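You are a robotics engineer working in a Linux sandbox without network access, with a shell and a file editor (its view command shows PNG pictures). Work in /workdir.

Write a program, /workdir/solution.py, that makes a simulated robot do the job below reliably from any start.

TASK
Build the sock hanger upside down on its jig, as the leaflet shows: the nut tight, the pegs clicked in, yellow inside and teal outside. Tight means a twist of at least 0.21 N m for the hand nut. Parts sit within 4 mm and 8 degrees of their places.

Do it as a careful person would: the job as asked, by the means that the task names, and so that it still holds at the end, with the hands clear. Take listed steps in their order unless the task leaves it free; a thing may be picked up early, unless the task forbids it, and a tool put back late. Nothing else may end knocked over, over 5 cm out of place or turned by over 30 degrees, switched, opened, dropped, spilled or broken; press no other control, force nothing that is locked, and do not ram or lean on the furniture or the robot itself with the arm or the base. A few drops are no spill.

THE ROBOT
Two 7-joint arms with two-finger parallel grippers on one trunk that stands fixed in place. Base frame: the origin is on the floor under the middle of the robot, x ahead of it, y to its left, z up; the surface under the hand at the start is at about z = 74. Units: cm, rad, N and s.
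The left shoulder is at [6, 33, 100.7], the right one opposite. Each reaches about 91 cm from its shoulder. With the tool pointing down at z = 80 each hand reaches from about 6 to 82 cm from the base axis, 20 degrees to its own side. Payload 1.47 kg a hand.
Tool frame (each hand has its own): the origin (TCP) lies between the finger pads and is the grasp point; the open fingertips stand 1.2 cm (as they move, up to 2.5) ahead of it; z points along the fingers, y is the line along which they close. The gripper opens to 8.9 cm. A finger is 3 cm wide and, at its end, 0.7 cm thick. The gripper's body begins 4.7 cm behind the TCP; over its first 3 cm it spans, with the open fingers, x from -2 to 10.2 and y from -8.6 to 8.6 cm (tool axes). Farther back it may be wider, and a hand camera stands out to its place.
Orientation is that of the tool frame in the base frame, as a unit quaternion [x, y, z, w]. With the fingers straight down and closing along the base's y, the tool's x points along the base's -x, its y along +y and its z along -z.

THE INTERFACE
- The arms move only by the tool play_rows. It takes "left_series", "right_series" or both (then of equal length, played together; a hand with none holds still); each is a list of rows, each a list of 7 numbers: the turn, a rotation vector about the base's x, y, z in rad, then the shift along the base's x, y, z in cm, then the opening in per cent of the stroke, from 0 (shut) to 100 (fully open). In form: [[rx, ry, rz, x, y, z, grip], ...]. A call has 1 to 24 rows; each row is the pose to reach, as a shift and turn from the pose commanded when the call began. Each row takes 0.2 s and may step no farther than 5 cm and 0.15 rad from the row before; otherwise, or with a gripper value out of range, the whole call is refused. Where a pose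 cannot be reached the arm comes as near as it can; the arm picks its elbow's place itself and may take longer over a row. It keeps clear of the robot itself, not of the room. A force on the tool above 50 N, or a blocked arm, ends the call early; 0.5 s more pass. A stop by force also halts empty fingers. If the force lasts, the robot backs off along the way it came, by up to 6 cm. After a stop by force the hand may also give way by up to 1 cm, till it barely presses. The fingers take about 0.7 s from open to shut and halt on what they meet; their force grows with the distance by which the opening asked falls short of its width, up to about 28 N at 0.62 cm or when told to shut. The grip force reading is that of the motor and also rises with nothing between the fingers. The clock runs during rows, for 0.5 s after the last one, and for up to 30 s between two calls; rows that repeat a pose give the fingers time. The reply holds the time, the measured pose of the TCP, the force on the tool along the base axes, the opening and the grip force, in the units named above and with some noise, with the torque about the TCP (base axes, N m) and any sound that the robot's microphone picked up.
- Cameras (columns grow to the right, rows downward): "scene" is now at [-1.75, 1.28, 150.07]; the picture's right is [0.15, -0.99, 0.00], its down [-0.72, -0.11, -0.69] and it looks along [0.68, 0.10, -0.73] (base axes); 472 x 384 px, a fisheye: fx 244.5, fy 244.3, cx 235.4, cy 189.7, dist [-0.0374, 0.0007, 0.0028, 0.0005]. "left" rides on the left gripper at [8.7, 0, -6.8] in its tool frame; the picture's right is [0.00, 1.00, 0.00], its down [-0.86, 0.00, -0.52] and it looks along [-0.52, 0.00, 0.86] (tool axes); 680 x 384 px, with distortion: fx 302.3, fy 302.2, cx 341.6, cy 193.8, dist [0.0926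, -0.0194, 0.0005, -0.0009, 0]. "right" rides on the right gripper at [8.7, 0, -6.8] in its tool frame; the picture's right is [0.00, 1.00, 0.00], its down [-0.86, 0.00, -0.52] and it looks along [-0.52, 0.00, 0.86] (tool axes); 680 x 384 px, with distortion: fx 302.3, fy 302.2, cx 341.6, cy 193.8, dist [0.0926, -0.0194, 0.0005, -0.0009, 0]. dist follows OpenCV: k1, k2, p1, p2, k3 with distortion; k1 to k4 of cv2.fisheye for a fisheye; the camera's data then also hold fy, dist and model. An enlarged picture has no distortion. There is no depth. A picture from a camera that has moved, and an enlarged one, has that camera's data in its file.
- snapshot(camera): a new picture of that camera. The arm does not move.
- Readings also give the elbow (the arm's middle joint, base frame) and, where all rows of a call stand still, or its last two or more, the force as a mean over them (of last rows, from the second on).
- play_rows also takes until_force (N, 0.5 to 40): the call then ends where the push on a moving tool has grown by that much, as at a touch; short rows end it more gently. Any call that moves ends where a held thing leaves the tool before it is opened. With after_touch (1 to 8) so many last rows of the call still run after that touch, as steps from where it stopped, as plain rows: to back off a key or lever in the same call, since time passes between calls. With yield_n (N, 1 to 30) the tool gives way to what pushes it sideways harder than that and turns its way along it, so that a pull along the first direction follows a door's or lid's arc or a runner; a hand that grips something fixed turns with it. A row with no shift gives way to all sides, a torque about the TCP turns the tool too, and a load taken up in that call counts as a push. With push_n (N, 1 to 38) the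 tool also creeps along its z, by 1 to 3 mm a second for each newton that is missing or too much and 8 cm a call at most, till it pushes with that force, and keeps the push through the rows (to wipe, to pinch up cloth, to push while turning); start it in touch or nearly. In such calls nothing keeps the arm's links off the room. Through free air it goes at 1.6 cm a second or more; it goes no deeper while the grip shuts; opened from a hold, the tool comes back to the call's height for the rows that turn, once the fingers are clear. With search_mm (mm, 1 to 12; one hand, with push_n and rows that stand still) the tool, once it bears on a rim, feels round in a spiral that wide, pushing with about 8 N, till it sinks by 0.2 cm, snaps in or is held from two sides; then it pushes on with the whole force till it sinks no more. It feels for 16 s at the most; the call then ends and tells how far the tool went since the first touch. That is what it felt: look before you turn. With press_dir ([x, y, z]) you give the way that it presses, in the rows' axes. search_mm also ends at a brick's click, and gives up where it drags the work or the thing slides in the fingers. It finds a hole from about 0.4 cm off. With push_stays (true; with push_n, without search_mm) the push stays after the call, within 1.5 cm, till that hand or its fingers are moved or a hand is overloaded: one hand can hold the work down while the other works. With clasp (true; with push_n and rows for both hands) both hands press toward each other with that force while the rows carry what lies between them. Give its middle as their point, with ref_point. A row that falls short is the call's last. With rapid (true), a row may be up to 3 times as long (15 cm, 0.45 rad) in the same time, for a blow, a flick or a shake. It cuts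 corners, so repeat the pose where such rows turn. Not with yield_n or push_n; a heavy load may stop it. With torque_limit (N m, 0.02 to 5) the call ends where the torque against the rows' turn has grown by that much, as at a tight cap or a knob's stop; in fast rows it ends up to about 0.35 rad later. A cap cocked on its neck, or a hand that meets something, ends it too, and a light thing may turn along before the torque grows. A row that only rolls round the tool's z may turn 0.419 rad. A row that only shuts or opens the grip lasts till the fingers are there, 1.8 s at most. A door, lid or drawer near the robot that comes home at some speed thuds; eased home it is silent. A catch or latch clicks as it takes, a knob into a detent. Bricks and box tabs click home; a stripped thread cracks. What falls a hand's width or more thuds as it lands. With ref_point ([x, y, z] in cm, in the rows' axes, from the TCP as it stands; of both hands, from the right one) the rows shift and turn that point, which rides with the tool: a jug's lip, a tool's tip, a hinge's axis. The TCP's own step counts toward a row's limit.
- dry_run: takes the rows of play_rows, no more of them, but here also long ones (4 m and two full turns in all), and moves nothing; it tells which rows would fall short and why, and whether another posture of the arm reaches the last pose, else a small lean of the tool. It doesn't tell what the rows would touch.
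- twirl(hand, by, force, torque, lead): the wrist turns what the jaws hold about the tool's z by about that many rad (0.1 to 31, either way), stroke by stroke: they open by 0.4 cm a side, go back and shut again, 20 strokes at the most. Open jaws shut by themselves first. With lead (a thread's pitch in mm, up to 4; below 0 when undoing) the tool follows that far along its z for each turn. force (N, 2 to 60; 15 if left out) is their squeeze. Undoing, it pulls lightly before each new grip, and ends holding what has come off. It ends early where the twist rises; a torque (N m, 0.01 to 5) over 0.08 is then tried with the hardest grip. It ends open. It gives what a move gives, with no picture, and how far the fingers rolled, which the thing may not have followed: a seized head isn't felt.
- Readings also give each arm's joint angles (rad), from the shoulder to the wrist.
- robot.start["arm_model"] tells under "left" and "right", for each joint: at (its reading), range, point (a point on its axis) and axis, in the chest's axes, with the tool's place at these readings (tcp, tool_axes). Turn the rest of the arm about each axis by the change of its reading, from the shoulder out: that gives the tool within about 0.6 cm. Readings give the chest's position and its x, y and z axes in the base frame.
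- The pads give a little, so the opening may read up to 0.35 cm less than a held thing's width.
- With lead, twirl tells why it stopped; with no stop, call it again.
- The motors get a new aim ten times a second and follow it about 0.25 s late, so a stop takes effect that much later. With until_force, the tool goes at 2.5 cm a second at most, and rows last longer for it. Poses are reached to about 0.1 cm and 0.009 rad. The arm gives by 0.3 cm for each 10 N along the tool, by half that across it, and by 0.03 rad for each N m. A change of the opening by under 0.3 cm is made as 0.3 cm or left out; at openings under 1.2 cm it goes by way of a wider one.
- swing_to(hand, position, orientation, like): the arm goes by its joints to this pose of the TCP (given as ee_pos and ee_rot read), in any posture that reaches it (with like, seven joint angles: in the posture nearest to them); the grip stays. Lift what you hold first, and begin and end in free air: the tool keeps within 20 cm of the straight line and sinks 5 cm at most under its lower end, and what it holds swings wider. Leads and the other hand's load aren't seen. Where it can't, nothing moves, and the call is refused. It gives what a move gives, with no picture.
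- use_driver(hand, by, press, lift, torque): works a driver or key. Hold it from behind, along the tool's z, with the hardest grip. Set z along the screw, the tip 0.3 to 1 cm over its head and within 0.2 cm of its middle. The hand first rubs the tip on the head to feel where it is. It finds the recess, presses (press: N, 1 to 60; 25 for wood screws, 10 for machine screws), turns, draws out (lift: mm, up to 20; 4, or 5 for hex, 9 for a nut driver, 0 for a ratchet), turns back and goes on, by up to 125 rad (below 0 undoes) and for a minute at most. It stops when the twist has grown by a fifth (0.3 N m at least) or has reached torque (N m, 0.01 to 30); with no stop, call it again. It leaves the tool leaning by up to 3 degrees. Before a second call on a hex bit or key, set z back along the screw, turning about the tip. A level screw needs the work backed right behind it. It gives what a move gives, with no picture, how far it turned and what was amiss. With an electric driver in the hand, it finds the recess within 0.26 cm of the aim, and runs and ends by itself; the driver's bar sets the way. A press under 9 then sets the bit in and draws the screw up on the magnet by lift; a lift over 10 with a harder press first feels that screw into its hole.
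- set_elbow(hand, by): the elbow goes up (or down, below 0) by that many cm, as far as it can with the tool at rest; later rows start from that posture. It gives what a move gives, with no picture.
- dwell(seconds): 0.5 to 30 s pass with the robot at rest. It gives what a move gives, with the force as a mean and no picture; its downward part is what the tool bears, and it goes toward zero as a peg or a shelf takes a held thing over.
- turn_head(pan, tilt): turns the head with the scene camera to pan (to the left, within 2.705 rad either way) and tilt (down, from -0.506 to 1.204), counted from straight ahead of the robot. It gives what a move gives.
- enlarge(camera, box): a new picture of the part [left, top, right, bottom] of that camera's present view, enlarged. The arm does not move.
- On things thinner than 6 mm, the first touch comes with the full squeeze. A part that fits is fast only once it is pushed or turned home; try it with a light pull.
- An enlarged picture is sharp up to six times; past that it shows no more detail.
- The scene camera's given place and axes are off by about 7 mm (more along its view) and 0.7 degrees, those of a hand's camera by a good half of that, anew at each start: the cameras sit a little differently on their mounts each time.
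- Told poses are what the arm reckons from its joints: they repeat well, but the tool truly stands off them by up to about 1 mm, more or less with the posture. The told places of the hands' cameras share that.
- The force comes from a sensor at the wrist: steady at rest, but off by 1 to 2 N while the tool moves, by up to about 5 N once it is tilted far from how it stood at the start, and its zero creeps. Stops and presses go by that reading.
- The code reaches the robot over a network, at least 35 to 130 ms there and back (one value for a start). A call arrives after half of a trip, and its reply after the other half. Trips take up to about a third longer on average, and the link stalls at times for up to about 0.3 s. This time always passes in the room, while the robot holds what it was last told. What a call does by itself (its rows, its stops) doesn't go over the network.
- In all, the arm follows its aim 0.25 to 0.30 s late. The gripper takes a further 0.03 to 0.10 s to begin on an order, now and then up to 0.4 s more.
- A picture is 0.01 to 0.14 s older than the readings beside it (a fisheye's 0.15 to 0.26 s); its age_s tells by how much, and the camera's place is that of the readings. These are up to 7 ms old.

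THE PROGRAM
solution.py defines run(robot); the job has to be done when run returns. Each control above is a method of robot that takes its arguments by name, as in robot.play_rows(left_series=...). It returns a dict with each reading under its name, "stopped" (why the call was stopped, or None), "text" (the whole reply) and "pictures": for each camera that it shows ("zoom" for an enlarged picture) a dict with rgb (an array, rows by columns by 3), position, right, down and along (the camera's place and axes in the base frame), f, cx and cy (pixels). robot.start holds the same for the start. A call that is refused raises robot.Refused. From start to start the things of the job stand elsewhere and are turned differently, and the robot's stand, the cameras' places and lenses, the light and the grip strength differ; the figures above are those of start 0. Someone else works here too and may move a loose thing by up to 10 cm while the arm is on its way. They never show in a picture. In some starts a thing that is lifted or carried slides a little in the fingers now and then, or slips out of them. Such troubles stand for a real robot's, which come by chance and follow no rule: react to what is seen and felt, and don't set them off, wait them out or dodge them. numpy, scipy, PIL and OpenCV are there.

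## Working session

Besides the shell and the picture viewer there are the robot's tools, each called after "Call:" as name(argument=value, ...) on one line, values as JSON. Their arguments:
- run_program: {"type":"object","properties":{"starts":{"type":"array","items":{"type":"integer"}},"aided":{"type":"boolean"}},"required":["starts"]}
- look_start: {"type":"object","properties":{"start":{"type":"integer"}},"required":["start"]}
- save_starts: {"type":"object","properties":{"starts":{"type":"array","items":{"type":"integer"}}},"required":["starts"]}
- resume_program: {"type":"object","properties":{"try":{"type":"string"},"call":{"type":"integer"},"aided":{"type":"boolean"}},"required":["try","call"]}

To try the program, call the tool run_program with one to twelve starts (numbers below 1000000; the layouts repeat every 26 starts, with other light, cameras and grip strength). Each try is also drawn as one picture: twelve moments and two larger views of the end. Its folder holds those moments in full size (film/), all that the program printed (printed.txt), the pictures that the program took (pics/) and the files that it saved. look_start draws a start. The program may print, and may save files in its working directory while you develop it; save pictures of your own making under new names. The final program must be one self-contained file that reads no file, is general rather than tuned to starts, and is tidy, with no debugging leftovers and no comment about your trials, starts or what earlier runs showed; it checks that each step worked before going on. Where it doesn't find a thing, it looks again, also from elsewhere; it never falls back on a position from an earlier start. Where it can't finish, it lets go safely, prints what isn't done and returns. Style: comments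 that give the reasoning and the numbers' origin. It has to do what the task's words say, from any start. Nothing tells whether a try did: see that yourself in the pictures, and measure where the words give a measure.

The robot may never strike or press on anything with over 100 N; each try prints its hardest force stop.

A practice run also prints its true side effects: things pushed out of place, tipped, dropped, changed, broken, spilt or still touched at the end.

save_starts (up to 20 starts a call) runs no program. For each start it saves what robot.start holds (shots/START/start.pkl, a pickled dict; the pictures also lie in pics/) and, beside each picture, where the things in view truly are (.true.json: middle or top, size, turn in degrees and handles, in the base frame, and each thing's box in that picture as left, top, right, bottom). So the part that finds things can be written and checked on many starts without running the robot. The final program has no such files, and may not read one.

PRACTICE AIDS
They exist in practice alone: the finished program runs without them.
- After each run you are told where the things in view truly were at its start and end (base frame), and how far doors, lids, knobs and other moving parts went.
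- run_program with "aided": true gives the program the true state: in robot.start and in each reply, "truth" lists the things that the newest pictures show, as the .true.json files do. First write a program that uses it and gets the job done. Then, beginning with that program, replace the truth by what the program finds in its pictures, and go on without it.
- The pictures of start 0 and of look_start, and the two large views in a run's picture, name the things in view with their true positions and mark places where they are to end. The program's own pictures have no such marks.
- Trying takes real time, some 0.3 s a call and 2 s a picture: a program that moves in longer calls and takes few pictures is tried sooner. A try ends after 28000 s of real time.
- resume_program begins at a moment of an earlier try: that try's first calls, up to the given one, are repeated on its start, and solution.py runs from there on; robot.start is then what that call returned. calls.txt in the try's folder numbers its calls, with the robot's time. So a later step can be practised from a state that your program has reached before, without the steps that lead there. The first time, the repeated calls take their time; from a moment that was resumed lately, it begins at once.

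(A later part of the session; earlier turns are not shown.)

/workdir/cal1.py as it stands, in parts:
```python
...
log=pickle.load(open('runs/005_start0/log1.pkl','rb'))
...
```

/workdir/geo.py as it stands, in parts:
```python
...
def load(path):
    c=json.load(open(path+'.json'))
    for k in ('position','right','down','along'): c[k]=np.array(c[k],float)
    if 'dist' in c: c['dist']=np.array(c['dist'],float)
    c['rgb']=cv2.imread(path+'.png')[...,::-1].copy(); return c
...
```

```bash
cd /workdir && ls && cat src/a_head.py && cat src/b_view.py
```

```text
__pycache__
base.py
build.sh
cal1.py
ex1.py
geo.py
lay.py
lay2.py
lib.py
mont.py
my
pics
rec.py
runs
shots
solution.py
src
start0
t.py
tools_show.py
"""Builds the sock hanger upside down on its jig: six arms, the locking disc, the hand nut, the yellow and the teal pegs.

Lengths are cm, angles rad, forces N; poses are 4x4 matrices in the base frame unless a name says otherwise.
The hanger's arms are called bars here, to tell them from the robot's arms.
"""
import itertools

import cv2
import numpy as np
from scipy.ndimage import gaussian_filter1d, map_coordinates
from scipy.spatial.transform import Rotation

# ---------------------------------------------------------------- sizes of the kit, measured in its pictures and by touch
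TABLE = 74.0
JIG_TOP, JIG_RADIUS, JIG_THICK = 81.6, 15.5, 1.3
HUB_RADIUS = 4.66                                    # of the jig's opening, which the hub's plate fills
PIN_CIRCLE, PIN_HEIGHT = 2.7, 1.25
RIB_END, RIB_HEIGHT = 4.6, 1.0
STUD_HEIGHT = 4.65
# A bar's frame: origin on its upper face over the pin's hole, x toward the sockets.
BAR_FROM, BAR_TO, BAR_WIDTH, BAR_HEIGHT = -0.65, 13.05, 1.2, 1.4
SOCKET = {'yellow': 5.8, 'teal': 11.8}
PIN_HOLE_RADIUS, SOCKET_RADIUS, RING_RADIUS = 0.385, 0.3, 0.52
# The disc's and the nut's frames: origin in the middle of the upper face.
DISC_RADIUS, DISC_PLATE, DISC_HEIGHT, BOSS_RADIUS, DISC_BORE = 4.4, 0.4, 1.6, 1.5, 0.55
NUT_RADIUS, NUT_HEIGHT, NUT_BORE = 1.62, 1.4, 0.52
# A peg's frame: origin at the stem's tip, z up the peg, x across its two levers.
PEG_HEIGHT, PEG_THICK, PEG_WIDTH = 7.3, 1.2, 1.8
PEG_IN_RACK = TABLE + 0.7
RACK_PITCH, RACK_SIZE = (4.5, 4.2), (12.8, 15.8, 1.5)
# The leaflet's frame: origin in the middle of its front foot, x toward its back.
LEAFLET_WIDTH, LEAFLET_HEIGHT, LEAFLET_SETBACK, LEAFLET_DEPTH = 42.0, 26.6, 14.1, 19.0

# ---------------------------------------------------------------- the robot, from its description and its arm model
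STROKE = 8.9
UPPER_ARM, FOREARM, WRIST_OFFSET, WRIST_TO_TCP = 29.77, 35.12, 7.6, 24.68
FINGERS_DOWN = np.diag([-1.0, 1.0, -1.0, 1.0])
CAMERA_MOUNT = np.array([[0, -0.8559, -0.5171, 8.7], [1, 0, 0, 0], [0, -0.5171, 0.8559, -6.84], [0, 0, 0, 1]])
UP = np.array([0.0, 0.0, 1.0])


class Trouble(Exception):
    """A step did not work out; the caller tidies up, looks again and tries anew."""


# ---------------------------------------------------------------- poses
def shift(x=0.0, y=0.0, z=0.0):
    pose = np.eye(4)
    pose[:3, 3] = x, y, z
    return pose


def turn(x=0.0, y=0.0, z=0.0):
    pose = np.eye(4)
    pose[:3, :3] = Rotation.from_rotvec([x, y, z]).as_matrix()
    return pose


def nudge(six):
    """A small change of pose: a shift, then a turn."""
    return shift(*six[:3]) @ turn(*six[3:6])


def inverse(pose):
    return np.linalg.inv(pose)


def carry(pose, points):
    """Points given in a pose's frame, in the frame that the pose is given in; takes stacks of poses too."""
    return np.asarray(points, float) @ np.swapaxes(pose[..., :3, :3], -1, -2) + pose[..., None, :3, 3]


def unit(vectors):
    return vectors / np.maximum(np.linalg.norm(vectors, axis=-1, keepdims=True), 1e-9)


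def heading(pose):
    return np.arctan2(pose[1, 0], pose[0, 0])


def turn_between(start, end):
    return Rotation.from_matrix(end[:3, :3] @ start[:3, :3].T).as_rotvec()


def distance(a, b):
    return float(np.linalg.norm(a[:3, 3] - b[:3, 3]))


def spokes(count):
    angles = np.arange(count) * 2 * np.pi / count
    return np.stack([np.cos(angles), np.sin(angles), np.zeros(count)], 1)


def grid(*axes):
    return np.array(list(itertools.product(*axes)), float)


def line(start, end, spacing=1.0):
    start, end = np.asarray(start, float), np.asarray(end, float)
    return np.linspace(start, end, int(np.ceil(np.linalg.norm(end - start) / spacing)) + 1)


# ---------------------------------------------------------------- pictures
class View:
    """A picture and the camera that took it; a hand's picture also keeps the tool's pose."""

    def __init__(self, picture, tool=None, mount=None):
        self.rgb = np.asarray(picture['rgb'], np.float32)
        self.focal = np.array([picture['f'], picture.get('fy', picture['f'])], float)
        self.centre = np.array([picture['cx'], picture['cy']], float)
        self.fisheye = picture.get('model') == 'fisheye'
        self.dist = np.array(picture.get('dist', np.zeros(5)), float)
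        self.pose = np.eye(4)
        self.pose[:3, :3] = Rotation.from_matrix(np.column_stack([picture[k] for k in ('right', 'down', 'along')])).as_matrix()
        self.pose[:3, 3] = picture['position']
        self.tool = None
        if tool is not None:
            # The camera's axes are told to more digits than the tool's, and they ride with it.
            self.tool = self.pose @ inverse(CAMERA_MOUNT)
            self.tool[:3, 3] = tool[:3, 3]
            self.pose = self.tool @ mount

    @property
    def eye(self):
        return self.pose[:3, 3]

    def project(self, points, camera=None):
        """Pixels of points; far outside the picture for what lies behind or beside the lens."""
        camera = self.pose if camera is None else camera
        local = (np.asarray(points, float) - camera[:3, 3]) @ camera[:3, :3]
        flat = local[..., :2] / np.maximum(local[..., 2:], 1e-3)
        square = np.maximum((flat ** 2).sum(-1, keepdims=True), 1e-12)
        if self.fisheye:
            angle = np.arctan(np.sqrt(square))
            bent = flat * angle * np.polyval([*self.dist[::-1], 1.0], angle ** 2) / np.sqrt(square)
        else:
            k1, k2, p1, p2, k3 = self.dist
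            square = np.minimum(square, 3.0)         # the lens polynomial folds back beyond the picture's corners
            x, y = flat[..., :1], flat[..., 1:]
            bent = flat * (1 + k1 * square + k2 * square ** 2 + k3 * square ** 3) + np.concatenate(
                [2 * p1 * x * y + p2 * (square + 2 * x * x), p1 * (square + 2 * y * y) + 2 * p2 * x * y], -1)
        return np.where(local[..., 2:] > 0.1, bent * self.focal + self.centre, -1e4)

    def inside(self, pixels, border=1.0):
        height, width = self.rgb.shape[:2]
        return ((pixels >= border) & (pixels <= [width - 1 - border, height - 1 - border])).all(-1)

    @staticmethod
    def sample(channel, pixels):
        return map_coordinates(channel, [pixels[..., 1], pixels[..., 0]], order=1, mode='constant')

    def read(self, channel, points):
        return self.sample(channel, self.project(points))

    def plan(self, middle, half, cell):
        """The picture laid out on the level plane through middle: colours, and the points that they belong to."""
        steps = np.arange(-half, half + cell / 2, cell)
        points = np.asarray(middle, float) + np.stack(np.meshgrid(steps, steps, [0.0], indexing='ij'), -1)[:, :, 0]
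        return cv2.remap(self.rgb, self.project(points).astype(np.float32), None, cv2.INTER_LINEAR), points


class Edge:
    """Sample points on an edge of a part; going outward over it, the given mix of red, green and blue rises."""

    def __init__(self, points, along, outward, mix):
        self.points = np.asarray(points, float)
        self.along = np.broadcast_to(along, self.points.shape)
        self.outward = np.broadcast_to(outward, self.points.shape)
        self.mix = np.asarray(mix, np.float32)

    @classmethod
    def circle(cls, centre, radius, mix, count=48):
        rays = spokes(count)
        return cls(np.asarray(centre) + radius * rays, np.cross(UP, rays), rays, mix)

    @classmethod
    def straight(cls, start, end, outward, mix, spacing=0.2):
        return cls(line(start, end, spacing), unit(np.subtract(end, start, dtype=float)), outward, mix)

    def only(self, keep):
        return Edge(self.points[keep], self.along[keep], self.outward[keep], self.mix)

    def find(self, view, pose, span, least=12.0):
        """Searches across the edge, span cm either way, for a step of at least so many grey levels.

        Gives the model points that have one, the pixels where it is, the normals there, and cm per pixel.
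        """
        points = carry(pose, self.points)
        pixels = view.project(points)
        along = unit(view.project(carry(pose, self.points + 0.02 * self.along)) - pixels)
        normals = along[:, ::-1] * [1, -1]
        outward = view.project(carry(pose, self.points + 0.02 * self.outward)) - pixels
        normals = normals * np.sign((outward * normals).sum(1))[:, None]
        scale = np.linalg.norm(points - view.eye, axis=1) / view.focal[0]
        reach = max(3.0, span / np.median(scale)) if len(scale) else 3.0
        steps = np.arange(-reach - 2, reach + 2.01, 0.5)
        track = pixels[:, None] + normals[:, None] * steps[:, None]
        profile = view.sample(view.rgb @ self.mix, np.clip(track, 0, np.array(view.rgb.shape[1::-1]) - 1))
        slope = 8 * gaussian_filter1d(profile, 2.0, axis=1, order=1)          # about the height of a sharp step
        best = slope.argmax(1)
        rows, peak = np.arange(len(best)), np.clip(best, 1, len(steps) - 2)
        before, top, after = slope[rows, peak - 1], slope[rows, peak], slope[rows, peak + 1]
        offset = steps[peak] + 0.25 * (before - after) / np.minimum(before - 2 * top + after, -1e-6)
        found = pixels + normals * offset[:, None]
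        good = view.inside(pixels, 2) & view.inside(found, 2) & (top > least) & (abs(offset) < reach + 1)
        return self.points[good], found[good], normals[good], scale[good]


def solve(misses, values, spread, noise):
    """Robust Gauss-Newton. spread is each unknown's prior about zero; misses much larger than noise count for little."""
    values, count = np.array(values, float), len(spread)
    for _ in range(6):
        miss = misses(values)
        slopes = np.column_stack([(misses(values + 1e-4 * np.eye(count)[k]) - miss) / 1e-4 for k in range(count)])
        weights = 1 / (noise ** 2 + miss ** 2) / 6    # neighbouring samples share their errors, so six count as one
        prior = np.diag(1 / np.square(spread))
        values -= np.linalg.solve(slopes.T @ (slopes * weights[:, None]) + prior, slopes.T @ (weights * miss) + prior @ values)
    return values


def fit(views, edges, pose, spread, spans, in_tool=False):
    """Moves a part's pose, within about spread in its own frame, till its edges lie on those in the pictures.

    edges(view, pose) lists what that view can show. With in_tool the pose is in the tool's frame.
    Gives the pose and the share of the samples in view that lie on a step.
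    """
    six, share = np.zeros(6), 0.0
    for span in spans:
        seen, wanted = [], 0
        for view in views:
            start = view.tool @ pose if in_tool else pose
            for edge in edges(view, start @ nudge(six)):
                seen.append((view, start, *edge.find(view, start @ nudge(six), span)))
                wanted += view.inside(view.project(carry(start @ nudge(six), edge.points)), 2).sum()
        if sum(len(item[2]) for item in seen) < 12:
            return pose, 0.0

        def misses(values):
            change = nudge(values)
            return np.concatenate([((view.project(carry(start @ change, points)) - found) * normals).sum(1) * scale
                                   for view, start, points, found, normals, scale in seen])

        six = solve(misses, six, np.maximum(spread, 1e-5), span / 4)
        share = (abs(misses(six)) < span / 2).sum() / max(wanted, 1)
    return pose @ nudge(six), share
```

```bash
cd /workdir && cat src/c_hand.py && cat build.sh rec.py ex1.py && head -c 6000 runs/008_start0/printed.txt
```

```text
# ---------------------------------------------------------------- what the hand must keep clear of
class Box:
    def __init__(self, pose, low, high):
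        self.pose = pose @ shift(*np.add(low, high) / 2)
        self.half = np.subtract(high, low) / 2
        self.middle, self.size = self.pose[:3, 3], np.linalg.norm(self.half)

    def gap(self, points):
        over = abs((points - self.middle) @ self.pose[:3, :3]) - self.half
        return np.linalg.norm(np.maximum(over, 0), axis=-1) + np.minimum(over.max(-1), 0)


class Drum:
    """An upright cylinder."""

    def __init__(self, centre, radius, low, high):
        self.middle, self.half = np.array([centre[0], centre[1], (low + high) / 2]), np.array([radius, (high - low) / 2])
        self.size = np.linalg.norm(self.half)

    def gap(self, points):
        local = points - self.middle
        over = np.stack([np.hypot(local[..., 0], local[..., 1]), abs(local[..., 2])], -1) - self.half
        return np.linalg.norm(np.maximum(over, 0), axis=-1) + np.minimum(over.max(-1), 0)


def clearance(points, solids):
    """For each point, the gap to the nearest solid, or to the table, which fingertips may come 0.15 cm nearer to."""
    gap = np.minimum(points[..., 2] - TABLE + 0.15, 5.0)
    for solid in solids:
        near = ((points - solid.middle) ** 2).sum(-1) < (solid.size + 5.0) ** 2
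        gap[near] = np.minimum(gap[near], solid.gap(points[near]))
    return gap


def tip_ahead(opening):
    """How far the fingertips stand ahead of the TCP: they swing on links 5.47 cm long, farthest out at 1.8 cm open."""
    return 2.52 - 5.47 + np.sqrt(5.47 ** 2 - (opening / 2 - 0.9) ** 2)


def hand_points(opening):
    """Points on the hand's skin in the tool frame, from its side views, and the gap that each has to keep."""
    side, tip = opening / 2, tip_ahead(opening)
    knuckle, elbow = (side + 1.75, tip - 4.6), (5.3 + 0.38 * opening, -4.1 - 0.035 * opening ** 2)
    finger = np.vstack([grid(np.linspace(-1.5, 1.5, 5), [side + 0.1, side + 0.78], [tip, tip - 1, tip - 2.5, tip - 4]),
                        grid([-0.9, 0, 0.9], [side + 1.35], [tip - 1, tip - 2.2, tip - 3.4])])
    link = np.vstack([line((x, *start), (x, *end)) for x in (-0.9, 0.9)
                      for start, end in ((knuckle, elbow), (elbow, (5.1, -9.0)))])
    body = [grid([-half, 0, half] if z > -5 else [-half, half], np.linspace(-5.15, 5.15, 8), [z])
            for z, half in ((-4.7, 2.1), (-6.2, 2.3), (-8, 2.6), (-10, 2.9), (-12.5, 3.3), (-15.5, 3.75))]
    body += [grid([-1.5, 0, 1.5], [-5.15, 5.15], [-6.2, -8, -10, -12.5, -15.5]),
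             grid([-5.5, -4.3], [-1.6, 0, 1.6], [-8, -10, -12])]                       # the box on the hand's back
    body += [line((start[0], y, start[1]), (end[0], y, end[1]), 1.3) for y in (-1.3, 0, 1.3)
             for start, end in (((7.3, -7.4), (9.5, -6.2)), ((9.5, -6.2), (11, -8.8)), ((3.6, -11.5), (7.3, -8.8)))]  # camera
    body += [radius * spokes(12) + [0, 0, z] for radius, z in ((5.4, -17), (6, -21), (7, -25), (7, -30))]   # wrist
    parts = [finger, finger * [1, -1, 1], link, link * [1, -1, 1], np.vstack(body)]
    return np.vstack(parts), np.concatenate([np.full(len(part), gap) for part, gap in zip(parts, (0.22, 0.22, 0.35, 0.35, 0.45))])


def room_for(poses, opening, solids):
    """For each tool pose, by how much the hand keeps more than its gaps."""
    points, gaps = hand_points(opening)
    return (clearance(carry(poses, points), solids) - gaps).min(-1)


# ---------------------------------------------------------------- a hand
class Hand:
    def __init__(self, robot, side):
        self.robot, self.side = robot, side
        self.sign = 1 if side == 'left' else -1
        self.shoulder = np.add(robot.start['chest position'], robot.start['arm_model'][side]['point'][1])
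        self.mount, self.calibrated = CAMERA_MOUNT, False
        self.load = np.zeros((0, 3))                 # points of what it holds, in the tool frame
        self.note(robot.start)
        self.opening = self.width                    # as asked for; width is as read

    def note(self, reply):
        self.reply = reply
        self.pose = shift(*reply[self.side + '_ee_pos'])
        self.pose[:3, :3] = Rotation.from_quat(reply[self.side + '_ee_rot']).as_matrix()
        self.width = reply[self.side + '_grip_width']
        self.joints = np.array(reply[self.side + '_joint angles'])
        self.force = np.array(reply.get(self.side + '_mean force', reply[self.side + '_contact_force']), float)
        return reply

    # ---- reach
    def slack(self, poses):
        """For each tool pose, the cm that the arm has to spare with its elbow up; below zero it is out of reach.

        The last joint cannot turn the camera past the forearm, so a wedge round that direction counts as out of reach.
        The elbow leans outward, which moves the wedge by about 0.4 rad.
        """
        axis = poses[..., :3, 2]
        back = self.shoulder - (poses[..., :3, 3] - WRIST_TO_TCP * axis)
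        along = (back * axis).sum(-1)
        across = back - along[..., None] * axis
        span = np.hypot(np.linalg.norm(across, axis=-1) - WRIST_OFFSET, along)
        spin = np.arctan2((np.cross(poses[..., :3, 0], unit(across)) * axis).sum(-1), (poses[..., :3, 0] * unit(across)).sum(-1))
        wedge = abs((spin + 0.4 * self.sign + np.pi) % (2 * np.pi) - np.pi) - 0.55
        return np.minimum(np.minimum(UPPER_ARM + FOREARM - span, span - 15.0), 30 * wedge)

    def coordinates(self, pose):
        """Range, bearing and height from the shoulder, the tool's lean, and its spin counted so as to keep off the wedge."""
        x, y = pose[:2, 3] - self.shoulder[:2]
        bearing = np.arctan2(y, x)
        normal = np.cross(-UP, pose[:3, 2])
        lean = unit(normal) * np.arccos(np.clip(-pose[2, 2], -1, 1))
        spin = heading(turn(*-lean) @ pose @ FINGERS_DOWN) - bearing
        return np.array([np.hypot(x, y), bearing, pose[2, 3], *lean[:2], (spin + 0.4 * self.sign) % (2 * np.pi) - 0.4 * self.sign])

    def pose_at(self, coordinates):
        reach, bearing, z, lean_x, lean_y, spin = coordinates
        place = shift(*(self.shoulder[:2] + reach * np.array([np.cos(bearing), np.sin(bearing)])), z)
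        return place @ turn(lean_x, lean_y) @ turn(z=spin + bearing) @ FINGERS_DOWN

    # ---- moves
    def rows(self, poses):
        return [[*map(float, turn_between(self.pose, pose)), *map(float, pose[:3, 3] - self.pose[:3, 3]),
                 float(np.clip(100 * self.opening / STROKE, 0, 100))] for pose in poses]

    def play(self, poses, **options):
        """Plays poses as rows, twenty to a call so that no call turns by half a turn; ends at the first stop."""
        for first in range(0, len(poses), 20):
            self.note(self.robot.play_rows(**{self.side + '_series': self.rows(poses[first:first + 20])}, **options))
            if self.reply['stopped']:
                break
        return self.reply['stopped']

    def move(self, goal, step=2.0, rest=0, **options):
        """Goes in a straight line, step cm to a row."""
        twist, way = turn_between(self.pose, goal), goal[:3, 3] - self.pose[:3, 3]
        count = int(max(1, np.ceil(np.linalg.norm(way) / step), np.ceil(np.linalg.norm(twist) / 0.12)))
        poses = []
        for part in np.arange(1, count + 1) / count:
            poses.append(turn(*twist * part) @ self.pose)
            poses[-1][:3, 3] = self.pose[:3, 3] + way * part
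        return self.play(poses + [goal] * rest, **options)

    def grip(self, opening):
        self.opening = opening
        return self.play([self.pose] * 2)

    def route(self, goal, solids):
        """The lowest way to a pose that the arm reaches and that keeps 1.5 cm more than the hand's gaps, else the best."""
        start, end = self.coordinates(self.pose), self.coordinates(goal)
        points, gaps = hand_points(max(self.opening, self.width))
        points, gaps = np.vstack([points, self.load]), np.r_[gaps, np.zeros(len(self.load))]
        best = (-np.inf, None)
        for rise, draw in sorted(grid([0, 3, 6, 10, 14, 19, 25], [0, 3, 7, 12, 18]).tolist(), key=sum):
            corners = [start, start.copy(), end.copy(), end]
            for corner in corners[1:3]:
                corner[0] = min(corner[0], max(start[0], end[0], 55.0) - draw)
                corner[2] = max(corner[2], min(start[2], end[2]) + rise)
            poses = []
            for a, b in zip(corners, corners[1:]):
                length = np.hypot(np.hypot(b[0] - a[0], max(a[0], b[0]) * (b[1] - a[1])), b[2] - a[2])
                angle = np.linalg.norm([b[3] - a[3], b[4] - a[4], b[5] - a[5] + b[1] - a[1]])
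                count = int(np.ceil(max(length / 4.0, angle / 0.125) - 0.01))
                poses += [self.pose_at(a + (b - a) * k / (2 * count)) for k in range(1, 2 * count + 1)]
            poses = np.array([self.pose] + poses)
            room, slack = (clearance(carry(poses, points), solids) - gaps).min(1), self.slack(poses)
            # Near its two ends the way need only be as free as those are.
            ends = [np.linalg.norm(poses[:, :3, 3] - poses[k, :3, 3], axis=1) for k in (0, -1)]
            need = np.minimum(1.5, np.minimum(room[0] + 0.1 * ends[0], room[-1] + 0.1 * ends[1]) - 0.05)
            merit = min((room - need).min(), slack.min() - min(0.5, slack[0], slack[-1]) + 0.1)
            if merit >= 0:
                return list(poses[2::2])
            if (room >= np.minimum(need, 0.2)).all() and merit > best[0]:
                best = merit, list(poses[2::2])
        if best[0] < -1.5:
            raise Trouble('no free way')
        return best[1]

    def travel(self, goal, solids):
        stopped = self.play(self.route(goal, solids))
        if not stopped and (distance(self.pose, goal) > 0.3 or np.linalg.norm(turn_between(self.pose, goal)) > 0.03):
            stopped = self.move(goal)
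        if stopped or distance(self.pose, goal) > 0.6:
            raise Trouble(stopped or 'out of reach')

    # ---- pictures
    def look(self):
        return View(self.robot.snapshot(camera=self.side)['pictures'][self.side], self.pose, self.mount)

    def zoom(self, points):
        """An enlarged picture of these points; past six times it would show no more."""
        lens = View(self.robot.start['pictures'][self.side])
        pixels = lens.project(points, self.pose @ self.mount)
        size = np.array(lens.rgb.shape[1::-1])
        low, high = np.clip(pixels.min(0), 0, size), np.clip(pixels.max(0), 0, size)
        half = np.maximum((high - low) / 2, size / 12)
        middle = np.clip((low + high) / 2, half, size - half)
        box = [int(value) for value in np.r_[middle - half, middle + half]]
        return View(self.robot.enlarge(camera=self.side, box=box)['pictures']['zoom'], self.pose, self.mount)


#!/bin/bash
# usage: build.sh [extra dev file ...]
cd /workdir; cat src/[a-m]_*.py "$@" > solution.py; cat src/[a-m]_*.py > lib.py; python3 -m py_compile solution.py


import pickle as _pk, traceback as _tb, time as _tm
class Rec:
    def __init__(s,robot): s._r=robot; s.start=robot.start; s.Refused=robot.Refused; s.log=[('start',{},robot.start)]
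    def __getattr__(s,name):
        f=getattr(s._r,name)
        def g(**k):
            r=f(**k); s.log.append((name,k,r)); return r
        return g
_run=run
def run(robot):
    robot=Rec(robot)
    try: _run(robot)
    except Exception: print(_tb.format_exc())
    finally: _pk.dump(robot.log,open('log.pkl','wb'))
def brief(h):
    r=h.reply
    print('  ',r['t'],h.pose[:3,3].round(3),'F',h.force,'w',h.width,'stop',r['stopped'],[ (k,v) for k,v in r.items() if not k.startswith(('left_','right_','chest','head','left joints','right joints')) and k not in('text','t','stopped','pictures','truth')])
def run(robot):
    L,R=Hand(robot,'left'),Hand(robot,'right')
    H=np.array([51,-0.93,81.6]); S=[Drum(H,15.5,74,81.6)]
    R.travel(shift(35,-48,102)@turn(z=-1.5)@FINGERS_DOWN,S)
    L.opening=0
    L.travel(shift(40,40,77.5)@turn(z=1.5)@FINGERS_DOWN,S); brief(L)
    g=L.pose.copy()
    for d in [(0,0,0),(.05,0,0),(.1,0,0),(.15,0,0),(.1,0,0),(.05,0,0),(0,0,0),(0,.03,0),(0,.06,0),(0,.09,0),(0,0,.2),(0,0,0)]:
        old=L.pose.copy(); L.move(shift(*d)@g); print(d,'asked',(g[:3,3]+d-old[:3,3]).round(2),'got',(L.pose[:3,3]-old[:3,3]).round(2),turn_between(g,L.pose).round(4))
    L.move(shift(z=-1.5)@g,step=.1,until_force=2); brief(L); L.note(robot.dwell(seconds=.5)); brief(L)
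    L.move(shift(z=-.1)@L.pose,rest=2); brief(L);L.move(shift(z=-.1)@L.pose,rest=2); brief(L)
    L.move(shift(z=3)@g)
    for x,y in ((43,5),(55,7)):
        g=shift(x,y,85)@turn(z=1.5)@FINGERS_DOWN
        L.travel(shift(z=8)@g,S); L.move(g)
        L.move(shift(z=-1.5)@g,step=.1,until_force=2); brief(L); L.note(robot.dwell(seconds=.5)); brief(L)
        L.move(shift(z=-.1)@L.pose,rest=2); brief(L);L.move(shift(z=-.1)@L.pose,rest=2); brief(L)
        L.move(shift(z=8)@g)
    g=shift(51,-.93,89.6)@turn(z=1.5)@FINGERS_DOWN
    L.travel(shift(z=3)@g,S); L.move(g)
    L.move(shift(z=-1.5)@g,step=.1,until_force=2); brief(L); L.note(robot.dwell(seconds=.5)); brief(L)
    L.move(shift(z=-.1)@L.pose,rest=2); brief(L);L.move(shift(z=-.1)@L.pose,rest=2); brief(L)
    L.move(shift(z=4)@g)
    for h in (L,R):
        h.opening=STROKE
        c=h.coordinates(shift(*H)@shift(z=11)@FINGERS_DOWN)
        for spin in (0.3,2.3,4.3):
            c[5]=spin if h is L else 2*np.pi-spin
            h.travel(h.pose_at(c),S); print(h.joints,h.slack(h.pose)); h.look(); h.zoom(H+5*spokes(8))
        h.travel(shift(35,48*h.sign,102)@turn(z=1.5*h.sign)@FINGERS_DOWN,S); print(h.joints)
   6.3 [39.98 40.08 77.44] F [ 0.1 -0.4  0.2] w 0.0 stop None []
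(0, 0, 0) asked [0. 0. 0.] got [-0.01 -0.06  0.01] [ 0.0015  0.0014 -0.0028]
(0.05, 0, 0) asked [ 0.06  0.06 -0.01] got [0.03 0.07 0.01] [0.0015 0.0014 0.0071]
(0.1, 0, 0) asked [ 0.08 -0.01 -0.02] got [ 0.11 -0.04  0.  ] [ 0.0015  0.0014 -0.0042]
(0.15, 0, 0) asked [ 0.02  0.03 -0.02] got [-0.01  0.   -0.01] [ 0.0015  0.0014 -0.0042]
(0.1, 0, 0) asked [-0.02  0.03 -0.01] got [0.02 0.08 0.02] [-0.0074 -0.0096  0.0057]
(0.05, 0, 0) asked [-0.09 -0.05 -0.03] got [-0.07  0.   -0.1 ] [ 0.0028 -0.0001 -0.0042]
(0, 0, 0) asked [-0.07 -0.05  0.07] got [-0.11 -0.11  0.11] [0.0015 0.0014 0.0071]
(0, 0.03, 0) asked [ 0.04  0.09 -0.04] got [ 0.12  0.11 -0.01] [-0.     -0.     -0.0042]
(0, 0.06, 0) asked [-0.08  0.01 -0.03] got [-0.14 -0.02 -0.1 ] [-0.     -0.     -0.0028]
(0, 0.09, 0) asked [0.06 0.06 0.07] got [0.11 0.11 0.11] [0.     0.     0.0071]
(0, 0, 0.2) asked [-0.05 -0.14  0.16] got [-0.1  -0.18  0.12] [ 0.0015  0.0014 -0.0028]
(0, 0, 0) asked [ 0.05  0.04 -0.16] got [ 0.1   0.09 -0.12] [ 0.0015  0.0014 -0.0042]
   20.2 [39.96 40.03 76.39] F [-0.2 -0.1  1.8] w 0.0 stop stopped in row 13 (left hand): the force on the tool changed by as much as was asked; the commanded pose now lies on the row's line, as far along as the tool got [('stopped in row 13 (left hand)', "the force on the tool changed by as much as was asked; the commanded pose now lies on the row's line, as far along as the tool got")]
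   21.3 [39.96 40.03 76.39] F [-0.11 -0.04  1.71] w 0.0 stop None []
   22.6 [39.96 40.03 76.38] F [-1.11 -0.42  4.17] w 0.0 stop None []
   23.9 [39.96 40.03 76.38] F [-2.66 -0.79  7.8 ] w 0.0 stop None []
   32.6 [42.97  5.   84.04] F [ 0.  -0.4  0.4] w 0.0 stop stopped in row 12 (left hand): the force on the tool changed by as much as was asked; the commanded pose now lies on the row's line, as far along as the tool got [('stopped in row 12 (left hand)', "the force on the tool changed by as much as was asked; the commanded pose now lies on the row's line, as far along as the tool got")]
   33.8 [42.97  5.01 84.04] F [-0.05 -0.39  0.29] w 0.0 stop None []
   35.0 [42.99  4.99 84.04] F [-0.34 -0.19  2.41] w 0.0 stop None []
   36.3 [42.99  4.99 84.03] F [-1.28  0.48  4.85] w 0.0 stop None []
   44.2 [54.92  6.99 83.99] F [ 0.3 -0.4  0.6] w 0.0 stop stopped in row 12 (left hand): the force on the tool changed by as much as was asked; the commanded pose now lies on the row's line, as far along as the tool got [('stopped in row 12 (left hand)', "the force on the tool changed by as much as was asked; the commanded pose now lies on the row's line, as far along as the tool got")]
   45.3 [54.93  7.   83.99] F [ 0.23 -0.46  0.43] w 0.0 stop None []
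   46.6 [54.96  6.99 83.99] F [-0.26 -0.32  2.45] w 0.0 stop None []
   47.9 [54.96  6.99 83.99] F [-1.2   0.08  4.65] w 0.0 stop None []
   55.2 [51.03 -0.94 88.58] F [ 0.  -0.5  0.9] w 0.0 stop stopped in row 13 (left hand): the force on the tool changed by as much as was asked; the commanded pose now lies on the row's line, as far along as the tool got [('stopped in row 13 (left hand)', "the force on the tool changed by as much as was asked; the commanded pose now lies on the row's line, as far along as the tool got")]
   56.4 [51.03 -0.95 88.58] F [ 0.01 -0.53  0.57] w 0.0 stop None []
   57.6 [51.06 -0.97 88.58] F [ 0.33 -0.78  2.  ] w 0.0 stop None []
   58.9 [51.06 -0.97 88.58] F [-0.36 -0.24  4.53] w 0.0 stop None []
[ 0.508  0.351  0.161  1.707 -0.065  1.091 -2.801] 4.364952885839946
[ 0.74   0.349 -0.106  1.71   0.033  1.086 -0.855] 13.391741465405879
[ 0.977  0.367 -0.382  1.714  0.148  1.087  1.058] 13.479662718840366
[ 0.52  -0.768 -0.742  2.34  -0.49   1.438 -1.637]
[ 2.817 -0.628 -1.957  1.73  -0.625  1.22  -2.436] 4.420236417047299
[ 2.89  -0.543 -2.075  1.74  -0.52   1.169 -0.49 ] 14.444078116253657
[ 2.876 -0.552 -2.061  1.742 -0.529  1.173  1.501] 14.456573594035888
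[ 1.051 -1.246 -0.881  2.281 -0.853  1.82  -1.237]
```

```bash
cd /workdir && python3 -c "
import pickle,numpy as np
L=pickle.load(open('runs/008_start0/log.pkl','rb'))
print(L[0][2]['arm_model']['right']['range'],L[0][2]['arm_model']['left']['range'])
for n,k,r in L:
    if 'right_series' in k or n=='start': print(n,len(k.get('right_series',[])),r['t'],r['right_ee_pos'],r['right_ee_rot'],r['right_elbow'],r['right_joint angles'])
print(L[-1][2]['text'])
"; cat cal1.py | head -70; cat geo.py mont.py
```

```text
[[-3.05433, 3.05433], [-2.02458, 2.05949], [-3.05433, 3.05433], [-0.05236, 3.15905], [-3.05433, 3.05433], [-1.65806, 3.10669], [-3.05433, 3.05433]] [[-3.05433, 3.05433], [-2.02458, 2.05949], [-3.05433, 3.05433], [-0.05236, 3.15905], [-3.05433, 3.05433], [-1.65806, 3.10669], [-3.05433, 3.05433]]
start 0 0.0 [40.17, -22.94, 104.32] [0.0, 1.0, 0.0, 0.0] [6.2, -48.61, 126.11] [1.342, -0.663, -0.789, 2.203, -0.457, 1.454, -2.414]
play_rows 12 3.0 [34.94, -47.97, 101.93] [0.681, 0.732, 0.0, 0.001] [-7.59, -47.11, 123.1] [0.611, -0.836, -0.785, 2.339, -0.555, 1.478, -1.567]
play_rows 17 81.1 [51.04, -1.01, 92.6] [-0.16, 0.987, -0.003, 0.0] [25.41, -34.4, 123.31] [2.817, -0.628, -1.957, 1.73, -0.625, 1.22, -2.436]
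play_rows 17 85.5 [50.98, -0.83, 92.66] [0.746, 0.666, 0.001, 0.004] [23.89, -32.9, 124.51] [2.89, -0.543, -2.075, 1.74, -0.52, 1.169, -0.49]
play_rows 16 89.7 [51.02, -0.99, 92.55] [0.965, -0.264, 0.001, 0.001] [24.1, -33.11, 124.4] [2.876, -0.552, -2.061, 1.742, -0.529, 1.173, 1.501]
play_rows 18 94.3 [34.93, -47.97, 102.0] [0.681, 0.732, 0.002, -0.001] [-3.71, -58.19, 113.19] [1.051, -1.246, -0.881, 2.281, -0.853, 1.82, -1.237]
t: 94.3
left_ee_pos: [35.02, 48.02, 102.04]
left_ee_rot: [-0.681, 0.732, 0.001, -0.002]
left_contact_force: [-0.1, -0.5, 0.4]
left_ft_torque: [0.08, -0.02, -0.01]
left_grip_width: 8.89
left_grasp_force: 0.0
left_joint angles: [0.52, -0.763, -0.742, 2.337, -0.487, 1.44, -1.635]
left_elbow: [-7.41, 44.7, 124.61]
right_ee_pos: [34.93, -47.97, 102.0]
right_ee_rot: [0.681, 0.732, 0.002, -0.001]
right_contact_force: [-0.6, -0.4, 0.1]
right_ft_torque: [0.06, -0.08, -0.01]
right_grip_width: 8.89
right_grasp_force: 0.2
right_joint angles: [1.051, -1.246, -0.881, 2.281, -0.853, 1.82, -1.237]
right_elbow: [-3.71, -58.19, 113.19]
right joints allow a turn about the tool's z of: [5.061, -2.269]
chest position: [0.01, -0.02, 100.71]
chest axes: [[1.0, -0.0001, 0.0], [0.0001, 1.0, 0.0], [0.0, 0.0, 1.0]]
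head pan, tilt: [0.15, 0.815]
from geo import *
from scipy.spatial.transform import Rotation as Rot
from scipy.optimize import least_squares
from scipy.ndimage import map_coordinates, gaussian_filter1d
log=pickle.load(open('runs/005_start0/log1.pkl','rb'))
MR=np.array([[0,1,0],[-0.8559,0,-0.5171],[-0.5171,0,0.8559]]).T
MP=np.array([8.7,0,-6.84])
def cam(l,key,m):
    c=dict(l[key]); Rt=Rot.from_matrix(Rof(c)@MR.T).as_matrix()
    Rc=Rt@MR@Rot.from_rotvec(m[3:6]).as_matrix()
    c['position']=l['p']+Rt@(MP+m[:3]); c['right'],c['down'],c['along']=Rc.T
    if len(m)>6 : c['f']=c['f']*(1+m[6]); c['fy']=l[key].get('fy',l[key]['f'])*(1+m[6])
    return c
def circle_edges(c,C,r,sig,span,n=180):
    a=np.linspace(0,2*np.pi,n,endpoint=False); u=np.c_[np.cos(a),np.sin(a),0*a]
    p=proj(c,C+r*u); q=proj(c,C+(r+0.05)*u); t=proj(c,C+r*u+0.05*np.c_[-u[:,1],u[:,0],0*a])-p
    nn=np.c_[t[:,1],-t[:,0]]; nn/=np.linalg.norm(nn,axis=1)[:,None]; nn*=np.sign(((q-p)*nn).sum(1))[:,None]
    s=np.arange(-span,span+.01,0.25); P=p[:,None]+nn[:,None]*s[None,:,None]
    ok=(P[...,0].min(1)>1)&(P[...,0].max(1)<678)&(P[...,1].min(1)>1)&(P[...,1].max(1)<382)
    v=map_coordinates(sig,[P[...,1],P[...,0]],order=1); g=gaussian_filter1d(v,3,axis=1,order=1)*4
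    k=g.argmax(1); ok&=(k>0)&(k<len(s)-1); k=np.clip(k,1,len(s)-2); i=np.arange(n)
    d=0.5*(g[i,k-1]-g[i,k+1])/(g[i,k-1]-2*g[i,k]+g[i,k+1]-1e-9)
    ok&=g[i,k]>0.4*np.median(g[i,k][ok]) if ok.any() else ok
    return (p+nn*(s[k]+0.25*d)[:,None])[ok]
if __name__=='__main__':
  x=np.r_[51,-1.3,82,4.45,16,0.,np.zeros(6)]
  for it,span in enumerate((25,10,4,3)):
    obs=[]
    for l in log[:10]:
        for key in 'cz':
            c=cam(l,key,x[6:]); rgb=c['rgb'].astype(float)
            obs.append((l,key,0,circle_edges(c,x[:3],x[3],rgb[...,0],span*(2 if key=='z' else 1))))
            if key=='c': obs.append((l,key,1,circle_edges(c,x[:3]+[0,0,x[5]],x[4],rgb[...,1]-rgb[...,0],span)))
    def f(x,split=False):
        o=[np.linalg.norm(onplane(cam(l,key,x[6:]),e,x[2]+k*x[5])[:,:2]-x[:2],axis=1)-x[3+k] for l,key,k,e in obs if len(e)]
        return o if split else np.concatenate(o)
    x=least_squares(f,x,loss='cauchy',f_scale=0.2 if it==0 else 0.02).x
    print(np.round(x,4),np.median(abs(f(x))))
  print([round(np.median(abs(o)),3) for o in f(x,True)])
  print([round(np.median((o)),3) for o in f(x,True)])
  np.save('my/cal0.npy',x)
import numpy as np, cv2, json, pickle
def load(path):
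    c=json.load(open(path+'.json'))
    for k in ('position','right','down','along'): c[k]=np.array(c[k],float)
    if 'dist' in c: c['dist']=np.array(c['dist'],float)
    c['rgb']=cv2.imread(path+'.png')[...,::-1].copy(); return c
def Kof(c): return np.array([[c['f'],0,c['cx']],[0,c.get('fy',c['f']),c['cy']],[0,0,1.]])
def Rof(c): return np.stack([c['right'],c['down'],c['along']],1)
def rays(c,px):
    px=np.array(px,float).reshape(-1,1,2)
    if c.get('model')=='fisheye': n=cv2.fisheye.undistortPoints(px,Kof(c),np.array(c['dist']))
    else: n=cv2.undistortPoints(px,Kof(c),np.array(c.get('dist',np.zeros(5)),float))
    n=np.c_[n.reshape(-1,2),np.ones(len(px))]
    return n@Rof(c).T
def onplane(c,px,z):
    d=rays(c,px); return c['position']+d*((z-c['position'][2])/d[:,2])[:,None]
def proj(c,P):
    Q=(np.array(P,float).reshape(-1,3)-c['position'])@Rof(c)
    if c.get('model')=='fisheye': return cv2.fisheye.projectPoints(Q.reshape(-1,1,3),np.zeros(3),np.zeros(3),Kof(c),np.array(c['dist']))[0].reshape(-1,2)
    return cv2.projectPoints(Q,np.zeros(3),np.zeros(3),Kof(c),np.array(c.get('dist',np.zeros(5)),float))[0].reshape(-1,2)
def tri(obs):
    A=np.zeros((3,3)); b=np.zeros(3)
    for c,px in obs:
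        d=rays(c,px)[0]; d/=np.linalg.norm(d); M=np.eye(3)-np.outer(d,d); A+=M; b+=M@c['position']
    return np.linalg.solve(A,b)
def truth(s):
    seen={}
    for c in ['scene','right','left']:
        for t in json.load(open(f'shots/{s}/pics/000_{c}.true.json'))['things']:
            seen[(t['name'],tuple(t['centre']))]=t
    return list(seen.values())
import sys,cv2,numpy as np
def mont(files,out,cols=3,scale=1.0,labels=None):
    ims=[cv2.imread(f) if isinstance(f,str) else f for f in files]
    ims=[cv2.resize(i,None,fx=scale,fy=scale,interpolation=cv2.INTER_AREA if scale<1 else cv2.INTER_CUBIC) for i in ims]
    h=max(i.shape[0] for i in ims); w=max(i.shape[1] for i in ims)
    rows=(len(ims)+cols-1)//cols
    M=np.zeros((rows*h,cols*w,3),np.uint8)
    for k,i in enumerate(ims):
        i=i.copy()
        lab=labels[k] if labels else (files[k].split('/')[-1] if isinstance(files[k],str) else str(k))
        cv2.putText(i,lab,(4,14),0,0.45,(0,0,255),1)
        M[k//cols*h:k//cols*h+i.shape[0],k%cols*w:k%cols*w+i.shape[1]]=i
    cv2.imwrite(out,M)
if __name__=='__main__':
    mont(sys.argv[4:],sys.argv[1],int(sys.argv[2]),float(sys.argv[3]))
```

```bash
cd /workdir && ls runs/008_start0/pics | grep png | head -30; python3 mont.py my/m.png 3 0.75 $(ls runs/008_start0/pics/*.png | grep -v 000_ | head -12)
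```

```text
000_left.png
000_right.png
000_scene.png
053_left.png
054_zoom.png
056_left.png
057_zoom.png
060_left.png
061_zoom.png
065_right.png
066_zoom.png
068_right.png
069_zoom.png
072_right.png
073_zoom.png
```

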